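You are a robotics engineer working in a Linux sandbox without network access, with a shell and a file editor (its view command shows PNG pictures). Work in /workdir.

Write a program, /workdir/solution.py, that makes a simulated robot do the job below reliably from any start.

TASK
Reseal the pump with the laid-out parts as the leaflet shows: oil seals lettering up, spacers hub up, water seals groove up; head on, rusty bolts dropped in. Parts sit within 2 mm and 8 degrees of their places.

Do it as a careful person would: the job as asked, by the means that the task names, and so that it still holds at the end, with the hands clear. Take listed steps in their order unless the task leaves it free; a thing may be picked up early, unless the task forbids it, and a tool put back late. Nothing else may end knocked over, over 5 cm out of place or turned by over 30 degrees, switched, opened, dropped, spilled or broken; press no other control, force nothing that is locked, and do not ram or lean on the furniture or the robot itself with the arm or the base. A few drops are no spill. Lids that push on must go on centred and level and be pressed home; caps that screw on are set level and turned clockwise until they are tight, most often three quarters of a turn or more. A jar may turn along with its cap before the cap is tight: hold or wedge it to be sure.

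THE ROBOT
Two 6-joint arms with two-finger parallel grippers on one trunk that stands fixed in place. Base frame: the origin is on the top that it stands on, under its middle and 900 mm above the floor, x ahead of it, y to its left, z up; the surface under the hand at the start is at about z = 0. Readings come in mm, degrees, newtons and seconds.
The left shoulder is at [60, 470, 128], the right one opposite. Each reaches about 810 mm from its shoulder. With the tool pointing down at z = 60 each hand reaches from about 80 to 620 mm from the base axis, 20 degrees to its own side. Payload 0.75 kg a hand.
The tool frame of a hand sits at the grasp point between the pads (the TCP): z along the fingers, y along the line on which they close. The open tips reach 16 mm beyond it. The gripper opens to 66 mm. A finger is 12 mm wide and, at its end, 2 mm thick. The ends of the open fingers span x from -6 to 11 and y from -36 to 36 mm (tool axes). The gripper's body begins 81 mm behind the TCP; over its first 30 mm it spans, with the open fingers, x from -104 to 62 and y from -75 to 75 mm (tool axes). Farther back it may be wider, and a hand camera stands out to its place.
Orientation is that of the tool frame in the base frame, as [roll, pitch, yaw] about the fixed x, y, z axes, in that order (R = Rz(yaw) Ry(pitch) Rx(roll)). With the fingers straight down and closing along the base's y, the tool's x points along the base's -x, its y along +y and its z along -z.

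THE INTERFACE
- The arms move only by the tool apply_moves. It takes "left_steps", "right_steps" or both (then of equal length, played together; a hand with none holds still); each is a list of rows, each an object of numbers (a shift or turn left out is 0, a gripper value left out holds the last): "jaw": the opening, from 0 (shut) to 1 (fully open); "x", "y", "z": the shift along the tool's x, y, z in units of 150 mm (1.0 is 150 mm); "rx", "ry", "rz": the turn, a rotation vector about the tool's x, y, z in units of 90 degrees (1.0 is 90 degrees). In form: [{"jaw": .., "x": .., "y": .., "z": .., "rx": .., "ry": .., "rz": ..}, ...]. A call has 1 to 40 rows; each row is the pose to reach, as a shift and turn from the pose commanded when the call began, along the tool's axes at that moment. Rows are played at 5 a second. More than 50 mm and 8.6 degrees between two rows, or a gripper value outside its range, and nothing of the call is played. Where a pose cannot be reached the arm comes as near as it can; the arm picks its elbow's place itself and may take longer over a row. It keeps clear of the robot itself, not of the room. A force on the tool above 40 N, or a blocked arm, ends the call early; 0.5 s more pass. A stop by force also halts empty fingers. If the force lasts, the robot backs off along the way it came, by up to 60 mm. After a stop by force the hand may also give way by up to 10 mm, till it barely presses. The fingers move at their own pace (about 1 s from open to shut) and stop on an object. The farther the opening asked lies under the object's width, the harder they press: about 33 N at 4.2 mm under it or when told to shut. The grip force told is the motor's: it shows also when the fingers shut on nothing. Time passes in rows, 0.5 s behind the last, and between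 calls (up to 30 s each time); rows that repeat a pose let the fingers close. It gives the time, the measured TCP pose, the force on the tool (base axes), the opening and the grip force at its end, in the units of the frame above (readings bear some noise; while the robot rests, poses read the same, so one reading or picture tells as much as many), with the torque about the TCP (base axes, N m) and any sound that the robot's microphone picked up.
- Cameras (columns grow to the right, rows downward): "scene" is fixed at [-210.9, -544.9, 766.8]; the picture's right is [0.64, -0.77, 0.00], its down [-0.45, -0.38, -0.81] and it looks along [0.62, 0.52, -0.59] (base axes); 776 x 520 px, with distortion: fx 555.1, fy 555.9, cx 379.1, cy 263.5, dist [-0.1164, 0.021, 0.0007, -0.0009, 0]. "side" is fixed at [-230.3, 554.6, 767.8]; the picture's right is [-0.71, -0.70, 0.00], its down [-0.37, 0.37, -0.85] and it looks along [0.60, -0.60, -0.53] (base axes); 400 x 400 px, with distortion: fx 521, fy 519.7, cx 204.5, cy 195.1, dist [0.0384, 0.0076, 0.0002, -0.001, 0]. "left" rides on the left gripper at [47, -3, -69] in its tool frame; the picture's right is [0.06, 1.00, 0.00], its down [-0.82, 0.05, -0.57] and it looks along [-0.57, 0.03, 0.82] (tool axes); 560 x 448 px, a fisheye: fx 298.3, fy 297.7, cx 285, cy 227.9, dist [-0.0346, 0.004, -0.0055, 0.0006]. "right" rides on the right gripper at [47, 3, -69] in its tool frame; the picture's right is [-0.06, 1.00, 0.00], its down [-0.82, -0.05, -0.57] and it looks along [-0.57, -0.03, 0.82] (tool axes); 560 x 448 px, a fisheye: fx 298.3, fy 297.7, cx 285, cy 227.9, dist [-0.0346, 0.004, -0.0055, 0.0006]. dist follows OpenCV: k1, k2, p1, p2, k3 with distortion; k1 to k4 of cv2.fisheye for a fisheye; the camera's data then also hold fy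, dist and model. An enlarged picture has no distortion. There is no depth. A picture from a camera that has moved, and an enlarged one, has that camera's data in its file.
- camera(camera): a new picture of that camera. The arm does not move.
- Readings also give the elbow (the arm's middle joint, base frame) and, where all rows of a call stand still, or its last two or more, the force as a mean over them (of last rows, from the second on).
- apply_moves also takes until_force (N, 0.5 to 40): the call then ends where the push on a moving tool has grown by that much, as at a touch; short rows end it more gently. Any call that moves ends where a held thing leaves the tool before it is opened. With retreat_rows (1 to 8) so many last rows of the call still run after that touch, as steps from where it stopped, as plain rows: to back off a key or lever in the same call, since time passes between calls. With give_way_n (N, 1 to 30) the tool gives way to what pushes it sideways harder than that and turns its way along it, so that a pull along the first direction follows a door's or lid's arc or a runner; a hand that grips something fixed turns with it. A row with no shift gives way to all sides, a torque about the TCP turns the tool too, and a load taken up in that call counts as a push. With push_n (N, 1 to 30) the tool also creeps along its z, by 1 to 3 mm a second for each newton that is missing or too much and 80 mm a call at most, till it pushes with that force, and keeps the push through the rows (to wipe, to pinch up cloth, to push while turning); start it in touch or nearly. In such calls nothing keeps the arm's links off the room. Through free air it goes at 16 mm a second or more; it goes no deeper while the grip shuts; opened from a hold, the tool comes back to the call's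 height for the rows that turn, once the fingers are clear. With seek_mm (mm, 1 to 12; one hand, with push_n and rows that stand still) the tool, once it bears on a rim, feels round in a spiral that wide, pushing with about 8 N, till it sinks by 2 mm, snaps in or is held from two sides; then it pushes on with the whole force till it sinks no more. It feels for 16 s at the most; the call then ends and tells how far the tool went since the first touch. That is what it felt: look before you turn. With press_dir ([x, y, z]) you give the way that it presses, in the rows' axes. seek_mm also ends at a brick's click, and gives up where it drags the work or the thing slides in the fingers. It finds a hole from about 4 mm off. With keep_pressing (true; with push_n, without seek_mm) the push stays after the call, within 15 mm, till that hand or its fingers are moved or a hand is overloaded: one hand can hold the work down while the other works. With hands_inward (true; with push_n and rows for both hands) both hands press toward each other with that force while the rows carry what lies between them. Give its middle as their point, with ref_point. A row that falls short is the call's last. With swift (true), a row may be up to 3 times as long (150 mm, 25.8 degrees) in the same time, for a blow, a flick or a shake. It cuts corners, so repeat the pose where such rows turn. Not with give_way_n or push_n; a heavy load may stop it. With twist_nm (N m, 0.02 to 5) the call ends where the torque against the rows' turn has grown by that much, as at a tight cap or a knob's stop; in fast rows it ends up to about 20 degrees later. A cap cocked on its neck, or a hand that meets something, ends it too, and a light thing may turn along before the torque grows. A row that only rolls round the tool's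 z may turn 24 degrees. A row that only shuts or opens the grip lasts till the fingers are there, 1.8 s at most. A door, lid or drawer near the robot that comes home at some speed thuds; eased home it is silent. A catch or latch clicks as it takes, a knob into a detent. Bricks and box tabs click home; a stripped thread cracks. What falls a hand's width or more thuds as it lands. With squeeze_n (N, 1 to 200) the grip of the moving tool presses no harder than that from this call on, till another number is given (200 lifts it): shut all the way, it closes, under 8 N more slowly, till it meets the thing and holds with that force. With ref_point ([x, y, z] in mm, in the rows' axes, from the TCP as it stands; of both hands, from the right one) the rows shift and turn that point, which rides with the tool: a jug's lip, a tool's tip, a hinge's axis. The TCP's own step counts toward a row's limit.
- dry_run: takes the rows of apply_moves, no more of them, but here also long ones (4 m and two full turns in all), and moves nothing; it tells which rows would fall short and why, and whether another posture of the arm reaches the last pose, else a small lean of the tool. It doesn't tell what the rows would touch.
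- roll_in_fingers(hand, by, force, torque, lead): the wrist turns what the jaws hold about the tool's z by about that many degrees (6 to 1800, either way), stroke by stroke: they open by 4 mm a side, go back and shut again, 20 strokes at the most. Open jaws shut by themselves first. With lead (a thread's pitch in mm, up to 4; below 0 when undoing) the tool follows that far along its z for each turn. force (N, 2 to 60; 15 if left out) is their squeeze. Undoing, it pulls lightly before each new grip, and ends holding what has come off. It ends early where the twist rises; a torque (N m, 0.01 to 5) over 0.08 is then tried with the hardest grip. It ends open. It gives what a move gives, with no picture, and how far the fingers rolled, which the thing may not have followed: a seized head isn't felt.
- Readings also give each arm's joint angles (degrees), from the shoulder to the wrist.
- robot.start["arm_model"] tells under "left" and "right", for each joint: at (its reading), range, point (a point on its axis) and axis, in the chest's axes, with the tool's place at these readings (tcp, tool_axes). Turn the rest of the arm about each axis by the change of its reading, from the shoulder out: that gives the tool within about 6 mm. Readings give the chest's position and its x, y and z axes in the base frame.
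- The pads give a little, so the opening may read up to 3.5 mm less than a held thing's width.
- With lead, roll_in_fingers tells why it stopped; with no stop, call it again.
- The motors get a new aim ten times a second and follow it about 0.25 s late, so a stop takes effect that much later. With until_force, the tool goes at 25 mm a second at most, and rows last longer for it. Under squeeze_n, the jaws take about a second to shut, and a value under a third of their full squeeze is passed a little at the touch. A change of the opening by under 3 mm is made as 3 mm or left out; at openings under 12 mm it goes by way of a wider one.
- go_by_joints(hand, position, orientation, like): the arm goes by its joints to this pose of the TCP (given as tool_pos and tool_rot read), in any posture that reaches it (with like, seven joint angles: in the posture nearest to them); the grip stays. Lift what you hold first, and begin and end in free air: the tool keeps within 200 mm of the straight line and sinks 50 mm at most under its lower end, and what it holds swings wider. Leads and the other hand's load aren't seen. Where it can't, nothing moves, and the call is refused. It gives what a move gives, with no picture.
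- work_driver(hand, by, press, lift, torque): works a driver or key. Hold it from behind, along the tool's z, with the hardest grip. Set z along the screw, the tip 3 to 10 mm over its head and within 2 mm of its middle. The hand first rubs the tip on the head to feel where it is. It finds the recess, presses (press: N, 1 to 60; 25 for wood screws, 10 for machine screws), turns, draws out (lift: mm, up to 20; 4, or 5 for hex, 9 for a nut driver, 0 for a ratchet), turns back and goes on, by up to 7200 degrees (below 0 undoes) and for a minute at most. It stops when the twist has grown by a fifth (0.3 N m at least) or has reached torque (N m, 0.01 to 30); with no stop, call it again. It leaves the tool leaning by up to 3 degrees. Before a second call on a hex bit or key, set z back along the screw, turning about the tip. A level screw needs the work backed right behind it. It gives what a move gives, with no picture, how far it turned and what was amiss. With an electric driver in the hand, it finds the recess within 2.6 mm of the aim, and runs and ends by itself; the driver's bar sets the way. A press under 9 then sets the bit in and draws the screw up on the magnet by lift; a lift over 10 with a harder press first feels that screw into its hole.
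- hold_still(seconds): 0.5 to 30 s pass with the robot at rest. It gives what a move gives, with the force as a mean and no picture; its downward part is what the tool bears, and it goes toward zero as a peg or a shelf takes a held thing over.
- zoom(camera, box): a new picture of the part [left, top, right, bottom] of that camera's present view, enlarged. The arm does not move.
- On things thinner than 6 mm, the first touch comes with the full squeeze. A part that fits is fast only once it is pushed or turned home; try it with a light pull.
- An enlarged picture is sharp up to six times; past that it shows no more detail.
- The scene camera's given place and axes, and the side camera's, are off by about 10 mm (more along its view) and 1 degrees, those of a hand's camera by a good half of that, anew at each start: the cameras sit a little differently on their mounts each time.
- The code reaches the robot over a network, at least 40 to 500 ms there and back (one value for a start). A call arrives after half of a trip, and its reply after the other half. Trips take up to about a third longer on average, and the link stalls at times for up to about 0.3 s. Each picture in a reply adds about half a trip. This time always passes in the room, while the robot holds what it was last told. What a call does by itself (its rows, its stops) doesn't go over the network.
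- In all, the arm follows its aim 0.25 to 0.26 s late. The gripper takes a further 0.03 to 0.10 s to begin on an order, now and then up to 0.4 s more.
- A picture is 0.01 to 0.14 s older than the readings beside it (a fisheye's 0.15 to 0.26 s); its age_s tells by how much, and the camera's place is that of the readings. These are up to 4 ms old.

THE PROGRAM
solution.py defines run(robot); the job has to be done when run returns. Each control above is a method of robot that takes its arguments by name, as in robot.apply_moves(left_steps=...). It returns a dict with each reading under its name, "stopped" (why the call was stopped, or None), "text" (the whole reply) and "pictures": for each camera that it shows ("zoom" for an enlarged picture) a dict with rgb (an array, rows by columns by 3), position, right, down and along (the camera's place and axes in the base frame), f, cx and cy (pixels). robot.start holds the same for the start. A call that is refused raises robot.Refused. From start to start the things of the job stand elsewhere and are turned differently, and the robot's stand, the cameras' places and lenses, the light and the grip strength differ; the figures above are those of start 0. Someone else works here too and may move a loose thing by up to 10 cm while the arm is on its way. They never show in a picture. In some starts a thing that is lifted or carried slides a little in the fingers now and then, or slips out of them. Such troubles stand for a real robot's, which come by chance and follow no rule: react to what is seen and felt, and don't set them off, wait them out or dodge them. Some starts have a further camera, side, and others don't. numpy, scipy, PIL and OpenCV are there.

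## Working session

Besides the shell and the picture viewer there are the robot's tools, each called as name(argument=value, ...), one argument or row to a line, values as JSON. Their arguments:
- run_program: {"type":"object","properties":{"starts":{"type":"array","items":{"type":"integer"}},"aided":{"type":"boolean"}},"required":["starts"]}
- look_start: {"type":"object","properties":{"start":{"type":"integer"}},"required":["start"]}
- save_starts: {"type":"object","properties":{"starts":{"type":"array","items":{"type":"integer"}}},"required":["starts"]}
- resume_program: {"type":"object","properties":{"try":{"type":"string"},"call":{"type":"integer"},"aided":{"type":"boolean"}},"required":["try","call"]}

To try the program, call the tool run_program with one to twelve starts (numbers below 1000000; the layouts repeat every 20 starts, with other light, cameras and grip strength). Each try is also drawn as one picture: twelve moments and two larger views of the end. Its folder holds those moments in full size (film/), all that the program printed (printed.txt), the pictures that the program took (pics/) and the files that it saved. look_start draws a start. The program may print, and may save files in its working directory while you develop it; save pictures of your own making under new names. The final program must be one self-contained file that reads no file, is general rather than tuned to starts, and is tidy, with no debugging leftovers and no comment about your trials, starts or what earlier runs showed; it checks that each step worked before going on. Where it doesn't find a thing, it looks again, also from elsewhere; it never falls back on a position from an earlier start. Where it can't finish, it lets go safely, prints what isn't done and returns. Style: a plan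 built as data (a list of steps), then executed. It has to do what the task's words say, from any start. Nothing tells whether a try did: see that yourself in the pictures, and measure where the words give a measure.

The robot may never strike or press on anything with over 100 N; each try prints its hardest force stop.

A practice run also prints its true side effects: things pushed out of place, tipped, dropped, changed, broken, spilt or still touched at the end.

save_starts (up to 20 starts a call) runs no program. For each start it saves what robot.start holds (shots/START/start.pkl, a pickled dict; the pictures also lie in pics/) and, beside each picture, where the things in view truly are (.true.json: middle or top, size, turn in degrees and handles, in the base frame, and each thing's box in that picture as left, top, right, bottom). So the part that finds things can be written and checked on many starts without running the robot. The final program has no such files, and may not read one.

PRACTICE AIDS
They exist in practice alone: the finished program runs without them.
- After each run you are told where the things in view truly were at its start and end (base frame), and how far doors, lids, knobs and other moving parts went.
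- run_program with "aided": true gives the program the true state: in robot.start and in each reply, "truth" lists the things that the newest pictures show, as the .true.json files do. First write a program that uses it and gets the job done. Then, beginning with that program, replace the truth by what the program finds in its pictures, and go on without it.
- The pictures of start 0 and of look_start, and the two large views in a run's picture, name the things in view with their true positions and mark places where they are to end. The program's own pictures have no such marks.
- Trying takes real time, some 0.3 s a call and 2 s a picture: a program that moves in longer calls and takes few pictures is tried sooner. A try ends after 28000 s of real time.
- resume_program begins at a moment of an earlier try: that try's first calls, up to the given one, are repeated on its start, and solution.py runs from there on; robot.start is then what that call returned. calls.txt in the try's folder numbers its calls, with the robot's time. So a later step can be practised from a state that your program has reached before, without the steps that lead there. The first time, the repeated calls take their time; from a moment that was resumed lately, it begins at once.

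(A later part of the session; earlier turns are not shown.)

View /tmp/m.png

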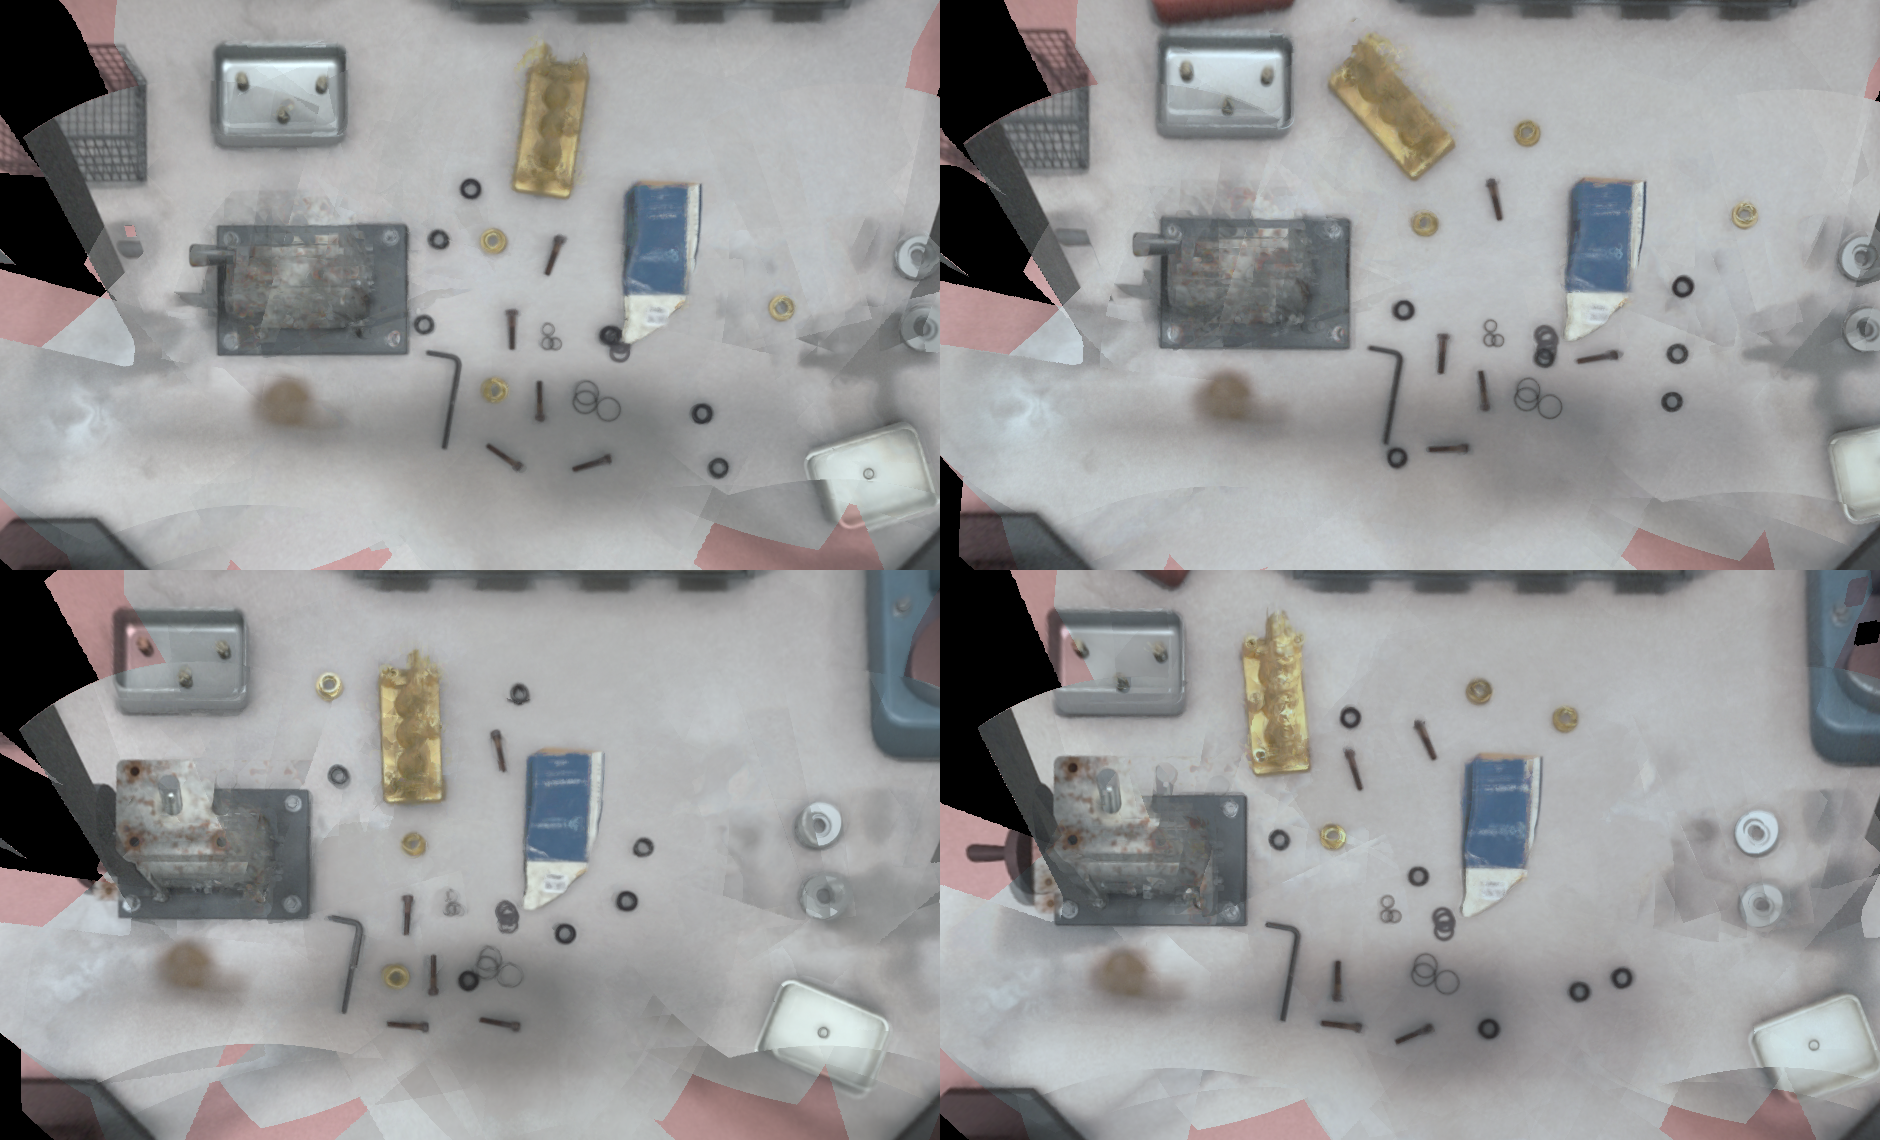

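```bash
cd /workdir; ls; ls dev dev/src; wc -l dev/src/*.py dev/*.py; cat dev/src/a_core.py
```

```text
dev
mont.py
pics
runs
shots
solution.py
start0
dev:
__pycache__
ba.py
devlib.py
exp1.py
exp2.py
exp3.py
exp3b.py
exp4.py
exp4b.py
fr.py
gauge.py
geo.py
kfit.py
kin.py
lib0.py
pics.py
src

dev/src:
a_core.py
b_edges.py
c_parts.py
d_map.py
  625 dev/src/a_core.py
  170 dev/src/b_edges.py
   66 dev/src/c_parts.py
   24 dev/src/d_map.py
   64 dev/ba.py
   95 dev/devlib.py
   58 dev/exp1.py
   51 dev/exp2.py
   52 dev/exp3.py
   45 dev/exp3b.py
   57 dev/exp4.py
   40 dev/exp4b.py
   12 dev/fr.py
   42 dev/gauge.py
   45 dev/geo.py
   45 dev/kfit.py
   21 dev/kin.py
   37 dev/lib0.py
   15 dev/pics.py
 1564 total
import math

import cv2
import numpy as np
from scipy import ndimage
from scipy.spatial.transform import Rotation

UP = np.array([0.0, 0.0, 1.0])
EX, EY = np.eye(3)[:2]
HANDS = ("left", "right")


class Failed(Exception):
    """A step could not be done."""


# ---------------------------------------------------------------- geometry

def vec(*values):
    return np.array(values, float)


def norm(v):
    return float(np.linalg.norm(v))


def unit(v):
    v = np.asarray(v, float)
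    return v / (np.linalg.norm(v, axis=-1, keepdims=True) + 1e-12)


def turn(rotvec):
    """Rotation matrix of a rotation vector in degrees."""
    return cv2.Rodrigues(np.radians(np.asarray(rotvec, float)))[0]


def turn_of(rot):
    return np.degrees(Rotation.from_matrix(rot).as_rotvec())


def rot_y(deg):
    c, s = math.cos(math.radians(deg)), math.sin(math.radians(deg))
    return np.array([[c, 0, s], [0, 1, 0], [-s, 0, c]])


def rot_z(deg):
    c, s = math.cos(math.radians(deg)), math.sin(math.radians(deg))
    return np.array([[c, -s, 0], [s, c, 0], [0, 0, 1]])


def swing(a, b):
    """The least rotation that takes direction a to direction b."""
    axis = np.cross(unit(a), unit(b))
    return turn(unit(axis) * math.degrees(math.atan2(norm(axis), unit(a) @ unit(b))))


def angle_between(a, b):
    return math.degrees(math.acos(np.clip(unit(a) @ unit(b), -1, 1)))


def heading(v):
    return math.degrees(math.atan2(v[1], v[0]))


def wrap(deg):
    return (deg + 180) % 360 - 180


def nearest_rotation(m):
    u, _, vt = np.linalg.svd(m)
    return u @ vt


def attitude(yaw, lean=0.0):
    """Fingers down, the camera looking toward yaw; a positive lean raises the camera."""
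    return rot_z(yaw) @ rot_y(180 + lean)


class Pose:
    """A rigid transform."""

    def __init__(self, p, rot):
        self.p, self.rot = np.asarray(p, float), np.asarray(rot, float)

    def __matmul__(self, other):
        return Pose(self.p + self.rot @ other.p, self.rot @ other.rot)

    def __call__(self, points):
        return np.asarray(points, float) @ self.rot.T + self.p

    def inv(self):
        return Pose(-self.rot.T @ self.p, self.rot.T)

    def shifted(self, d):
        return Pose(self.p + d, self.rot)

    def toward(self, other, part):
        w = turn_of(self.rot.T @ other.rot)
        return Pose(self.p + part * (other.p - self.p), self.rot @ turn(part * w))


def pose_at(point, in_tool, rot):
    """The tool pose of this rotation that brings a point of the tool to a place."""
    return Pose(point - rot @ in_tool, rot)


class Kinematics:
    """An arm with a spherical wrist, its lengths taken from the robot's arm model."""

    JOINTS = [0, 1, 3, 4, 5, 6]

    def __init__(self, model, chest):
        axes = unit(np.array(model["axis"])[self.JOINTS])
        points = np.array(model["point"])[self.JOINTS] + chest
        link = Pose(np.zeros(3), np.eye(3))
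        zero_axes, zero_points = [], []
        for axis, point, at in zip(axes, points, np.array(model["at"])[self.JOINTS]):
            zero_axes.append(link.rot @ axis)
            zero_points.append(link(point))
            back = turn(-at * axis)
            link = link @ Pose(point - back @ point, back)
        self.sign = np.round(np.sum(zero_axes, axis=1))
        self.range = np.array(model["range"])[self.JOINTS]
        self.shoulder = zero_points[1]
        upper = zero_points[2] - self.shoulder
        self.upper = norm(upper)
        self.crank = math.degrees(math.atan2(upper[0], upper[2]))
        self.fore = norm(zero_points[4] - zero_points[2])
        self.hand = norm(link(np.array(model["tcp"]) + chest) - zero_points[4])

    def frames(self, q):
        """The elbow, the wrist and the tool's pose."""
        t = q * self.sign
        base = rot_z(t[0])
        elbow = self.shoulder + self.upper * (base @ rot_y(t[1] + self.crank))[:, 2]
        fore = base @ rot_y(t[1] + t[2])
        wrist = elbow + self.fore * fore[:, 2]
        rot = fore @ rot_z(t[3]) @ rot_y(t[4]) @ rot_z(t[5])
        return elbow, wrist, Pose(wrist + self.hand * rot[:, 2], rot)

    def forward(self, q):
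        return self.frames(q)[2]

    def inverse(self, pose, near=None):
        """Joint angles with the wrist bent down (or nearest to `near`); None out of reach."""
        w = pose.p - self.hand * pose.rot[:, 2] - self.shoulder
        bend = (w @ w - self.upper ** 2 - self.fore ** 2) / (2 * self.upper * self.fore)
        if abs(bend) > 1:
            if near is None:
                return None
            bend = np.sign(bend)
        bend = math.acos(bend)
        rise = math.atan2(math.hypot(w[0], w[1]), w[2]) - math.atan2(
            self.fore * math.sin(bend), self.upper + self.fore * math.cos(bend))
        t = [heading(w), math.degrees(rise) - self.crank, math.degrees(bend) + self.crank]
        m = (rot_z(t[0]) @ rot_y(t[1] + t[2])).T @ pose.rot
        t += [heading(m[:, 2]), math.degrees(math.acos(np.clip(m[2, 2], -1, 1))),
              heading((-m[2, 0], m[2, 1]))]
        q = np.array(t) * self.sign
        if near is None:
            return q
        other = q * [1, 1, 1, 1, -1, 1] + [0, 0, 0, 180, 0, 180]
        options = [near + wrap(o - near) for o in (q, other)]
        return min(options, key=lambda o: np.abs(o - near).sum())

    def jacobian(self, q, in_tool):
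        """Shift of a point of the tool (mm) and the tool's turn, per degree of each joint."""
        here = self.forward(q)
        columns = []
        for d in np.eye(6) * 0.01:
            there = self.forward(q + d)
            spin = there.rot @ here.rot.T
            columns.append(np.r_[there(in_tool) - here(in_tool),
                                 np.degrees([spin[2, 1], spin[0, 2], spin[1, 0]])] * 100)
        return np.array(columns).T


# ---------------------------------------------------------------- pictures

class Picture:
    """A hand camera's picture; its pose follows the arm's present calibration."""

    def __init__(self, data, arm):
        self.rgb = np.ascontiguousarray(data["rgb"])
        self.height, self.width = self.rgb.shape[:2]
        self.focal = vec(data["f"], data.get("fy", data["f"]))
        self.centre = vec(data["cx"], data["cy"])
        self.dist = np.array(data["dist"], float) if data.get("model") == "fisheye" else None
        axes = np.array([data["right"], data["down"], data["along"]], float).T
        self.given = Pose(data["position"], nearest_rotation(axes))
        self.arm, self.jaw, self.tool_read = arm, arm.jaw, arm.read_pose()
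        self.locate()

    def locate(self):
        self.q = self.arm.joints_of_camera(self.given, self.tool_read)
        self.tool = self.arm.true_pose(self.q)
        self.camera = self.tool @ self.arm.mount

    def stretch(self, angle):
        k, a = self.dist, angle * angle
        return 1 + a * (k[0] + a * (k[1] + a * (k[2] + a * k[3])))

    def pixels(self, local):
        """Pixels of points given in the camera's frame."""
        if self.dist is None:
            return self.centre + self.focal * local[..., :2] / np.maximum(local[..., 2:], 1e-6)
        r = np.hypot(local[..., 0], local[..., 1]) + 1e-12
        angle = np.minimum(np.arctan2(r, local[..., 2]), 1.25)
        return self.centre + self.focal * local[..., :2] * (angle * self.stretch(angle) / r)[..., None]

    def project(self, points):
        return self.pixels((np.asarray(points, float) - self.camera.p) @ self.camera.rot)

    def rays(self, uv):
        """Directions of pixels in the camera's frame."""
        xy = (np.asarray(uv, float) - self.centre) / self.focal
        if self.dist is None:
            return unit(np.concatenate([xy, np.ones_like(xy[..., :1])], -1))
        r = np.linalg.norm(xy, axis=-1, keepdims=True) + 1e-12
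        angle = r
        for _ in range(8):
            angle = r / self.stretch(np.minimum(angle, 1.25))
        return np.concatenate([xy / r * np.sin(angle), np.cos(angle)], -1)

    def on_level(self, uv, z):
        d = self.rays(uv) @ self.camera.rot.T
        return self.camera.p + d * ((z - self.camera.p[2]) / d[..., 2])[..., None]

    def shows(self, uv, margin=0):
        inside = ((uv[..., 0] >= margin) & (uv[..., 0] <= self.width - 1 - margin)
                  & (uv[..., 1] >= margin) & (uv[..., 1] <= self.height - 1 - margin))
        if self.dist is None:
            return inside
        return inside & (np.linalg.norm((uv - self.centre) / self.focal, axis=-1) < 0.93)

    def sample(self, image, uv):
        """Values of an image of this picture's size at a 2-D array of pixels."""
        uv = uv.astype(np.float32)
        return cv2.remap(image, uv[..., 0], uv[..., 1], cv2.INTER_LINEAR,
                         borderMode=cv2.BORDER_REPLICATE)

    def gray(self):
        return cv2.cvtColor(self.rgb.astype(np.float32), cv2.COLOR_RGB2GRAY)


# ---------------------------------------------------------------- the arm

OPEN = 66.0
TIP = vec(0, 0, 16)
SHOULDER, FOREARM, WRIST = 1, 3, 4
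STIFFNESS = vec(0.75, 4.6, 4.0, 0.18, 0.65, 0.18)  # N m a degree


class Arm:
    """One arm: its calibration, its commanded pose and its moves, all in true coordinates."""

    def __init__(self, robot, hand):
        start = robot.start
        self.robot, self.hand, self.side = robot, hand, 1 if hand == "left" else -1
        self.kin = Kinematics(start["arm_model"][hand], np.array(start["chest position"]))
        self.reading = start
        self.q = np.array(start[hand + "_joint angles"])[Kinematics.JOINTS]
        self.note(start)
        self.command, self.load = self.read_pose(), 0.0
        self.offset = np.zeros(6)
        camera = start["pictures"][hand]
        axes = nearest_rotation(np.array([camera["right"], camera["down"], camera["along"]]).T)
        self.given_mount = self.read_pose().inv() @ Pose(camera["position"], axes)
        self.given_bias = np.zeros(3)
        self.mount = self.given_mount
        self.lens = Picture(camera, self)

    def read_pose(self):
        rot = Rotation.from_euler("xyz", self.reading[self.hand + "_tool_rot"], degrees=True)
        return Pose(self.reading[self.hand + "_tool_pos"], rot.as_matrix())

    def note(self, reading):
        self.reading = reading
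        self.jaw = reading[self.hand + "_gripper_width"]
        near = np.array(reading[self.hand + "_joint angles"])[Kinematics.JOINTS]
        self.q = self.kin.inverse(self.read_pose(), near)

    def joints_of_camera(self, given, tool_read):
        pose = given.shifted(-self.given_bias) @ self.given_mount.inv()
        return self.kin.inverse(pose, self.kin.inverse(tool_read, self.q))

    def true_pose(self, q=None):
        return self.kin.forward((self.q if q is None else q) + self.offset)

    def joints(self, pose, near=None):
        """Joint readings at which the tool truly has this pose."""
        q = self.kin.inverse(pose, None if near is None else near + self.offset)
        return None if q is None else q - self.offset

    def margin(self, q):
        """Degrees that this posture keeps from the joints' limits and from singular postures."""
        if q is None:
            return -99.0
        limits = min((q - self.kin.range[:, 0]).min(), (self.kin.range[:, 1] - q).min())
        return min(limits, q[2] - self.kin.crank - 10, abs(q[4]) - 12)

    def look(self):
        data = self.robot.camera(camera=self.hand)["pictures"][self.hand]
        return self.seen(data)

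    def zoom(self, points, margin=0.0):
        """An enlarged picture round these points."""
        points = np.atleast_2d(points)
        camera = self.true_pose() @ self.mount
        uv = self.lens.pixels(camera.inv()(points))
        pad = margin * self.lens.focal[0] / norm(points.mean(0) - camera.p)
        half = min(max((uv.max(0) - uv.min(0)).max() / 2 + pad, 42), 200)
        size = vec(self.lens.width, self.lens.height)
        middle = np.clip((uv.max(0) + uv.min(0)) / 2, half, size - half)
        box = [int(round(v)) for v in np.r_[middle - half, middle + half]]
        return self.seen(self.robot.zoom(camera=self.hand, box=box)["pictures"]["zoom"])

    def seen(self, data):
        picture = Picture(data, self)
        self.q = picture.q
        return picture

    def play(self, poses, jaws, **options):
        """Send commanded poses as rows, in as few calls as the limits allow; gives why it stopped."""
        queue, last = [], self.command
        for pose, jaw in zip(poses, jaws):
            count = math.ceil(max(norm(pose.p - last.p) / 48, norm(turn_of(last.rot.T @ pose.rot)) / 8, 1))
            queue += [(last.toward(pose, (k + 1) / count), jaw) for k in range(count)]
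            last = pose
        stopped = None
        while queue and not stopped:
            rows = []
            for pose, jaw in queue[:40]:
                step = self.command.inv() @ pose
                spin = turn_of(step.rot)
                if norm(spin) > 150:
                    break
                row = dict(zip(("x", "y", "z", "rx", "ry", "rz"),
                               map(float, np.r_[step.p / 150, spin / 90])))
                if jaw is not None:
                    row["jaw"] = float(np.clip(jaw / OPEN, 0, 1))
                rows.append(row)
            self.note(self.robot.apply_moves(**{self.hand + "_steps": rows}, **options))
            self.command, queue = queue[len(rows) - 1][0], queue[len(rows):]
            stopped = self.reading["stopped"] or ("out of reach" in self.reading["text"] and "out of reach")
        if stopped:
            self.take_command()
        return stopped

    def droop(self, q):
        """How far each joint hangs behind its command by gravity, and trails it by friction."""
        elbow, wrist, tool = self.kin.frames(q)
        t = q * self.kin.sign
        fore = rot_z(t[0]) @ rot_y(t[1] + t[2])
        out = (elbow - self.kin.shoulder) @ rot_z(t[0])[:, 0] / self.kin.upper
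        lever = np.cross(UP, tool.rot[:, 2])
        roll, pitch = lever @ fore[:, 2], lever @ (fore @ rot_z(t[3]))[:, 1]
        sag = vec(0, -0.56 - 0.84 * out, -0.48, 0.37 * roll, -0.18 * pitch, 0)
        friction = vec(0.14, 0.5 + 0.48 * abs(out), 0.38, 0.13, 0.16, 0.1)
        if self.load:
            extra = self.load * self.kin.jacobian(q, TIP)[2] * 57.3 / 1000 / STIFFNESS
            sag, friction = sag + extra, friction + 0.3 * np.abs(extra)
        return sag, friction

    def take_command(self):
        """Give an absolute command for the present posture, so that the commanded pose is known."""
        pose = self.kin.forward(self.q + self.droop(self.q)[0])
        angles = Rotation.from_matrix(pose.rot).as_euler("xyz", degrees=True)
        try:
            self.note(self.robot.go_by_joints(hand=self.hand, position=pose.p.tolist(), orientation=angles.tolist(),
                                              like=self.reading[self.hand + "_joint angles"]))
        except self.robot.Refused:
            pass
        self.command = pose

    def steps(self, start, goal, pace, straight):
        """Joint angles from start to goal, along a line in space or in the joints."""
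        a, b = self.kin.forward(start), self.kin.forward(goal)
        count = max(1, math.ceil(norm(b.p - a.p) / pace))
        while True:
            path = [start]
            for k in range(1, count + 1):
                q = start + (goal - start) * k / count
                path.append(self.kin.inverse(a.toward(b, k / count), q) if straight else q)
            poses = [self.kin.forward(q) for q in path]
            most = max(max(norm(v.p - u.p) / pace, norm(turn_of(u.rot.T @ v.rot)) / 5)
                       for u, v in zip(poses, poses[1:]))
            if most <= 1.001:
                return path[1:]
            count = math.ceil(count * most)

    def follow(self, legs, jaw=None, rest=1, **options):
        """Go through legs of (joint angles, mm a row, straight), leading each joint by its friction."""
        path, commands = [self.q], []
        for goal, pace, straight in legs:
            path += self.steps(path[-1], goal, pace, straight)
        for before, q in zip(path, path[1:]):
            sag, friction = self.droop(q)
            commands.append(self.kin.forward(q + sag + friction * np.clip((q - before) / 0.03, -1, 1)))
        commands += commands[-1:] * rest
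        return self.play(commands, [jaw] * len(commands), **options)

    def move(self, *poses, pace=25.0, **options):
        """Go in straight lines through true poses."""
        legs, q = [], self.q
        for pose in poses:
            q = self.joints(pose, q)
            legs.append((q, pace, True))
        return self.follow(legs, **options)

    def travel(self, goal, height, pace=35.0, **options):
        """Rise, swing over at this height of the fingertips, and come down to a true pose."""
        legs = []
        here = self.true_pose()
        for pose, near in ((here, self.q), (goal, None)):
            rise = max(0.0, height - pose(TIP)[2])
            while rise > 5 and self.margin(self.joints(pose.shifted(rise * UP))) < 0:
                rise -= 5
            legs.append((self.joints(pose.shifted(rise * UP), near), pace, near is not None))
        legs.append((self.joints(goal), pace * 0.6, True))
        return self.follow(legs, **options)

    def grip(self, width, **options):
        rest = self.kin.forward(self.q + self.droop(self.q)[0])
        return self.play([rest] * 3, [None, width, width], **options)

    def lacking(self, point, target):
        """Turns of shoulder, forearm and wrist that bring a point of the tool to a target, and their mm."""
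        joints, turns = [SHOULDER, FOREARM, WRIST], np.zeros(6)
        slopes = self.kin.jacobian(self.q + self.offset, point)[:3]
        for _ in range(2):
            turns[joints] += np.linalg.solve(slopes[:, joints], target - self.true_pose(self.q + turns)(point))
        return turns, turns * np.linalg.norm(slopes, axis=0), slopes

    def above(self, pose, height):
        """Joint angles from which the shoulder alone lowers the tool by this height to a pose."""
        q = self.joints(pose, self.q)
        q[SHOULDER] += height / self.kin.jacobian(q, TIP)[2, SHOULDER]
        return q

    def align(self, point, target, within, tries=14):
        """Aim the wrist so that the shoulder alone will lower a point of the tool onto a target.

        The joints stick and slip, so each try backs off by a degree and lands anew.
        """
        for _ in range(tries):
            turns, miss, slopes = self.lacking(point, target)
            if math.hypot(miss[FOREARM], miss[WRIST]) < within:
                return True
            wanted = np.isin(np.arange(6), (FOREARM, WRIST)) & (np.abs(miss) > 0.6 * within)
            goal = self.q + wanted * turns
            back = goal + wanted * np.where(slopes[2] > -0.3, 0.8, -0.8)
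            self.follow([(back, 25, False), (goal, 2, False)])
        return False

    def lower(self, point, z, pace=3.0, **options):
        """Bring a point of the tool to a level by the shoulder alone."""
        goal = self.q.copy()
        goal[SHOULDER] += (z - self.true_pose()(point)[2]) / self.kin.jacobian(self.q, point)[2, SHOULDER]
        return self.follow([(goal, pace, False)], **options)


# ---------------------------------------------------------------- self-calibration

def skew(v):
    return np.cross(np.eye(3), v[..., None, :])


def find_features(picture):
    gray = (255 * (picture.gray() / 255) ** 0.6).astype(np.uint8)
    gray = cv2.resize(gray, None, fx=2, fy=2, interpolation=cv2.INTER_CUBIC)
    sift = cv2.SIFT_create(nfeatures=1500, contrastThreshold=0.012)
    keys, codes = sift.detectAndCompute(gray, cv2.resize(picture.arm.open_view, None, fx=2, fy=2))
    uv = (np.array([k.pt for k in keys]) + 0.25) / 2 - 0.5
    return picture.rays(uv), np.sqrt(codes / codes.sum(1, keepdims=True))


def feature_tracks(pictures):
    """Lists of (picture index, ray) that show one and the same spot of the room."""
    features = [find_features(p) for p in pictures]
    parent = {}

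    def root(key):
        while parent.setdefault(key, key) != key:
            key = parent[key]
        return key

    for i, (rays_i, codes_i) in enumerate(features):
        for j, (rays_j, codes_j) in enumerate(features[:i]):
            likeness = codes_i @ codes_j.T
            best = likeness.argmax(1)
            top = np.sqrt(np.maximum(1 - np.partition(likeness, -2, axis=1)[:, -2:], 0))
            a = np.flatnonzero(top[:, 1] < 0.78 * top[:, 0])
            b = best[a]
            one, two = pictures[i].camera, pictures[j].camera
            plane = unit(np.cross(two.p - one.p, rays_i[a] @ one.rot.T))
            fits = np.abs(np.sum(plane * (rays_j[b] @ two.rot.T), 1)) < 0.22
            a, b = a[fits], b[fits]
            if len(a) < 14:
                continue
            _, inlier = cv2.findEssentialMat(
                rays_i[a, :2] / rays_i[a, 2:], rays_j[b, :2] / rays_j[b, 2:], np.eye(3),
                cv2.RANSAC, 0.999, 0.003)
            if inlier is not None and inlier.sum() >= 14:
                for k in np.flatnonzero(inlier):
                    parent[root((i, a[k]))] = root((j, b[k]))
    groups = {}
    for key in list(parent):
        groups.setdefault(root(key), []).append(key)
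    return [[(i, features[i][0][k]) for i, k in group] for group in groups.values()
            if len(group) >= 3 and len({i for i, _ in group}) == len(group)]


def crossing(origins, directions):
    """The point nearest to some rays, and how well they fix it."""
    across = np.eye(3) - directions[:, :, None] * directions[:, None, :]
    total = across.sum(0) + 1e-9 * np.eye(3)
    return np.linalg.solve(total, np.einsum("nij,nj->i", across, origins)), np.linalg.eigvalsh(total)[0]


def open_view(pictures):
    """The part of a hand camera's pictures that its own dark fingers leave free."""
    bright = np.percentile([p.gray() for p in pictures], 85, axis=0)
    return cv2.erode(np.uint8(bright > 0.4 * np.percentile(bright, 80)), np.ones((11, 11)))


def fit_given_mount(arm, pictures):
    """How the camera's given place relates to the tool's reading."""
    rots = [p.tool_read.rot.T @ p.given.rot for p in pictures]
    rows = [np.c_[p.tool_read.rot, np.eye(3)] for p in pictures] + [0.2 * np.eye(6)[3:]]
    gaps = [p.given.p - p.tool_read.p for p in pictures] + [np.zeros(3)]
    x = np.linalg.lstsq(np.vstack(rows), np.concatenate(gaps), rcond=None)[0]
    arm.given_mount, arm.given_bias = Pose(x[:3], nearest_rotation(np.mean(rots, 0))), x[3:]
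    arm.mount = arm.given_mount


def calibrate(arms, pictures):
    """Bundle adjustment of the joints' zero errors and the cameras' mounts; gives the spots."""
    for arm in arms:
        own = [p for p in pictures if p.arm is arm]
        arm.open_view = open_view(own)
        fit_given_mount(arm, own)
    for picture in pictures:
        picture.locate()
    tracks, spots = [], []
    for track in feature_tracks(pictures):
        spot, strength = crossing(np.array([pictures[i].camera.p for i, _ in track]),
                                  np.array([pictures[i].camera.rot @ ray for i, ray in track]))
        if strength > 0.02:
            tracks.append(track)
            spots.append(spot)
    if len(tracks) < 60:
        raise Failed("too few features to calibrate the hand cameras")
    spots = np.array(spots)
    view = np.array([i for track in tracks for i, _ in track])
    spot = np.array([k for k, track in enumerate(tracks) for _ in track])
    ray = np.array([r for track in tracks for _, r in track])
    spread = np.r_[np.tile([2, 2, 2, 6, 2, 2, 6, 6, 8, 0.5, 0.5, 0.5], len(arms)),
                   np.tile([0.2, 0.2, 0.2, 0.03, 0.03, 0.03], len(pictures))]
    x = np.zeros(len(spread))
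    first = 12 * len(arms)
    for scale in (30, 20, 10, 10, 5, 5, 3, 2, 1.5, 1, 1, 0.7, 0.7, 0.5, 0.5, 0.5, 0.5, 0.5):
        places, rots = [], []
        slopes = np.zeros((len(pictures), 6, len(x)))
        for i, picture in enumerate(pictures):
            k, arm, own = 12 * arms.index(picture.arm), picture.arm, slice(first + 6 * i, first + 6 * i + 6)
            places.append(picture.camera.p + x[own][:3])
            rots.append(turn(x[own][3:]) @ picture.camera.rot)
            slopes[i, :, k:k + 6] = arm.kin.jacobian(picture.q + arm.offset, arm.mount.p)
            slopes[i, :3, k + 6:k + 9] = slopes[i, 3:, k + 9:k + 12] = picture.tool.rot
            slopes[i, :, own] = np.eye(6)
        to_spot = spots[spot] - np.array(places)[view]
        d, seen = unit(to_spot), np.einsum("nij,nj->ni", np.array(rots)[view], ray)
        error = 300 * (d - seen)
        miss = np.linalg.norm(error, axis=1)
        weight = 3 / np.sqrt(1 + (miss / scale) ** 2)[:, None, None]
        by_spot = (300 * weight * (np.eye(3) - d[:, :, None] * d[:, None, :])
                   / np.linalg.norm(to_spot, axis=1)[:, None, None])
        by_x = np.concatenate([-by_spot, np.radians(300) * weight * skew(seen)], 2) @ slopes[view]
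        error = error[:, :, None] * weight
        own = np.tile(1e-5 * np.eye(3), (len(spots), 1, 1))
        mixed, pull = np.zeros((len(spots), 3, len(x))), np.zeros((len(spots), 3, 1))
        for total, term in ((own, by_spot), (mixed, by_x), (pull, error)):
            np.add.at(total, spot, by_spot.transpose(0, 2, 1) @ term)
        inverse = np.linalg.inv(own)
        flat, shared = by_x.reshape(-1, len(x)), mixed.reshape(-1, len(x))
        step = np.linalg.solve(
            flat.T @ flat - shared.T @ (inverse @ mixed).reshape(-1, len(x)) + np.diag(spread ** -2),
            shared.T @ (inverse @ pull).ravel() - flat.T @ error.ravel() - x / spread ** 2)
        spots -= (inverse @ (pull + mixed @ step[:, None]))[:, :, 0]
        x += step
        for k, arm in enumerate(arms):
            part = x[12 * k:12 * k + 12]
            arm.offset = part[:6].copy()
            arm.mount = Pose(arm.given_mount.p + part[6:9], turn(part[9:]) @ arm.given_mount.rot)
        for picture in pictures:
            picture.locate()
    if np.median(miss) > 0.8:
        raise Failed("the hand cameras' pictures do not agree")
    good = np.bincount(spot, miss > 1, len(spots)) == 0
    return spots[good]


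SURVEY = [  # x, y toward the hand's own side, z, yaw toward that side, lean, sideways lean
    (390, 240, 210, 0, 25, 0),
    (330, 130, 130, 50, 0, 0),
    (260, 120, 200, 20, 20, -15),
    (260, 20, 160, -60, 5, 0),
    (370, 60, 150, -110, -5, -10),
    (420, 20, 140, -45, -15, 0),
    (490, 120, 150, -20, -5, -10),
    (470, 200, 200, -80, 10, -15),
    (400, 200, 240, -130, 15, 10),
    (400, 160, 260, -30, -5, 20),
]


def survey_poses(arm):
    for x, y, z, yaw, lean, sideways in SURVEY:
        yield Pose((x, arm.side * y, z),
                   attitude(arm.side * yaw, lean) @ turn((arm.side * sideways, 0, 0)))


def park(arm):
    arm.travel(Pose((270, arm.side * 420, 240), attitude(-arm.side * 15)), 200)
```

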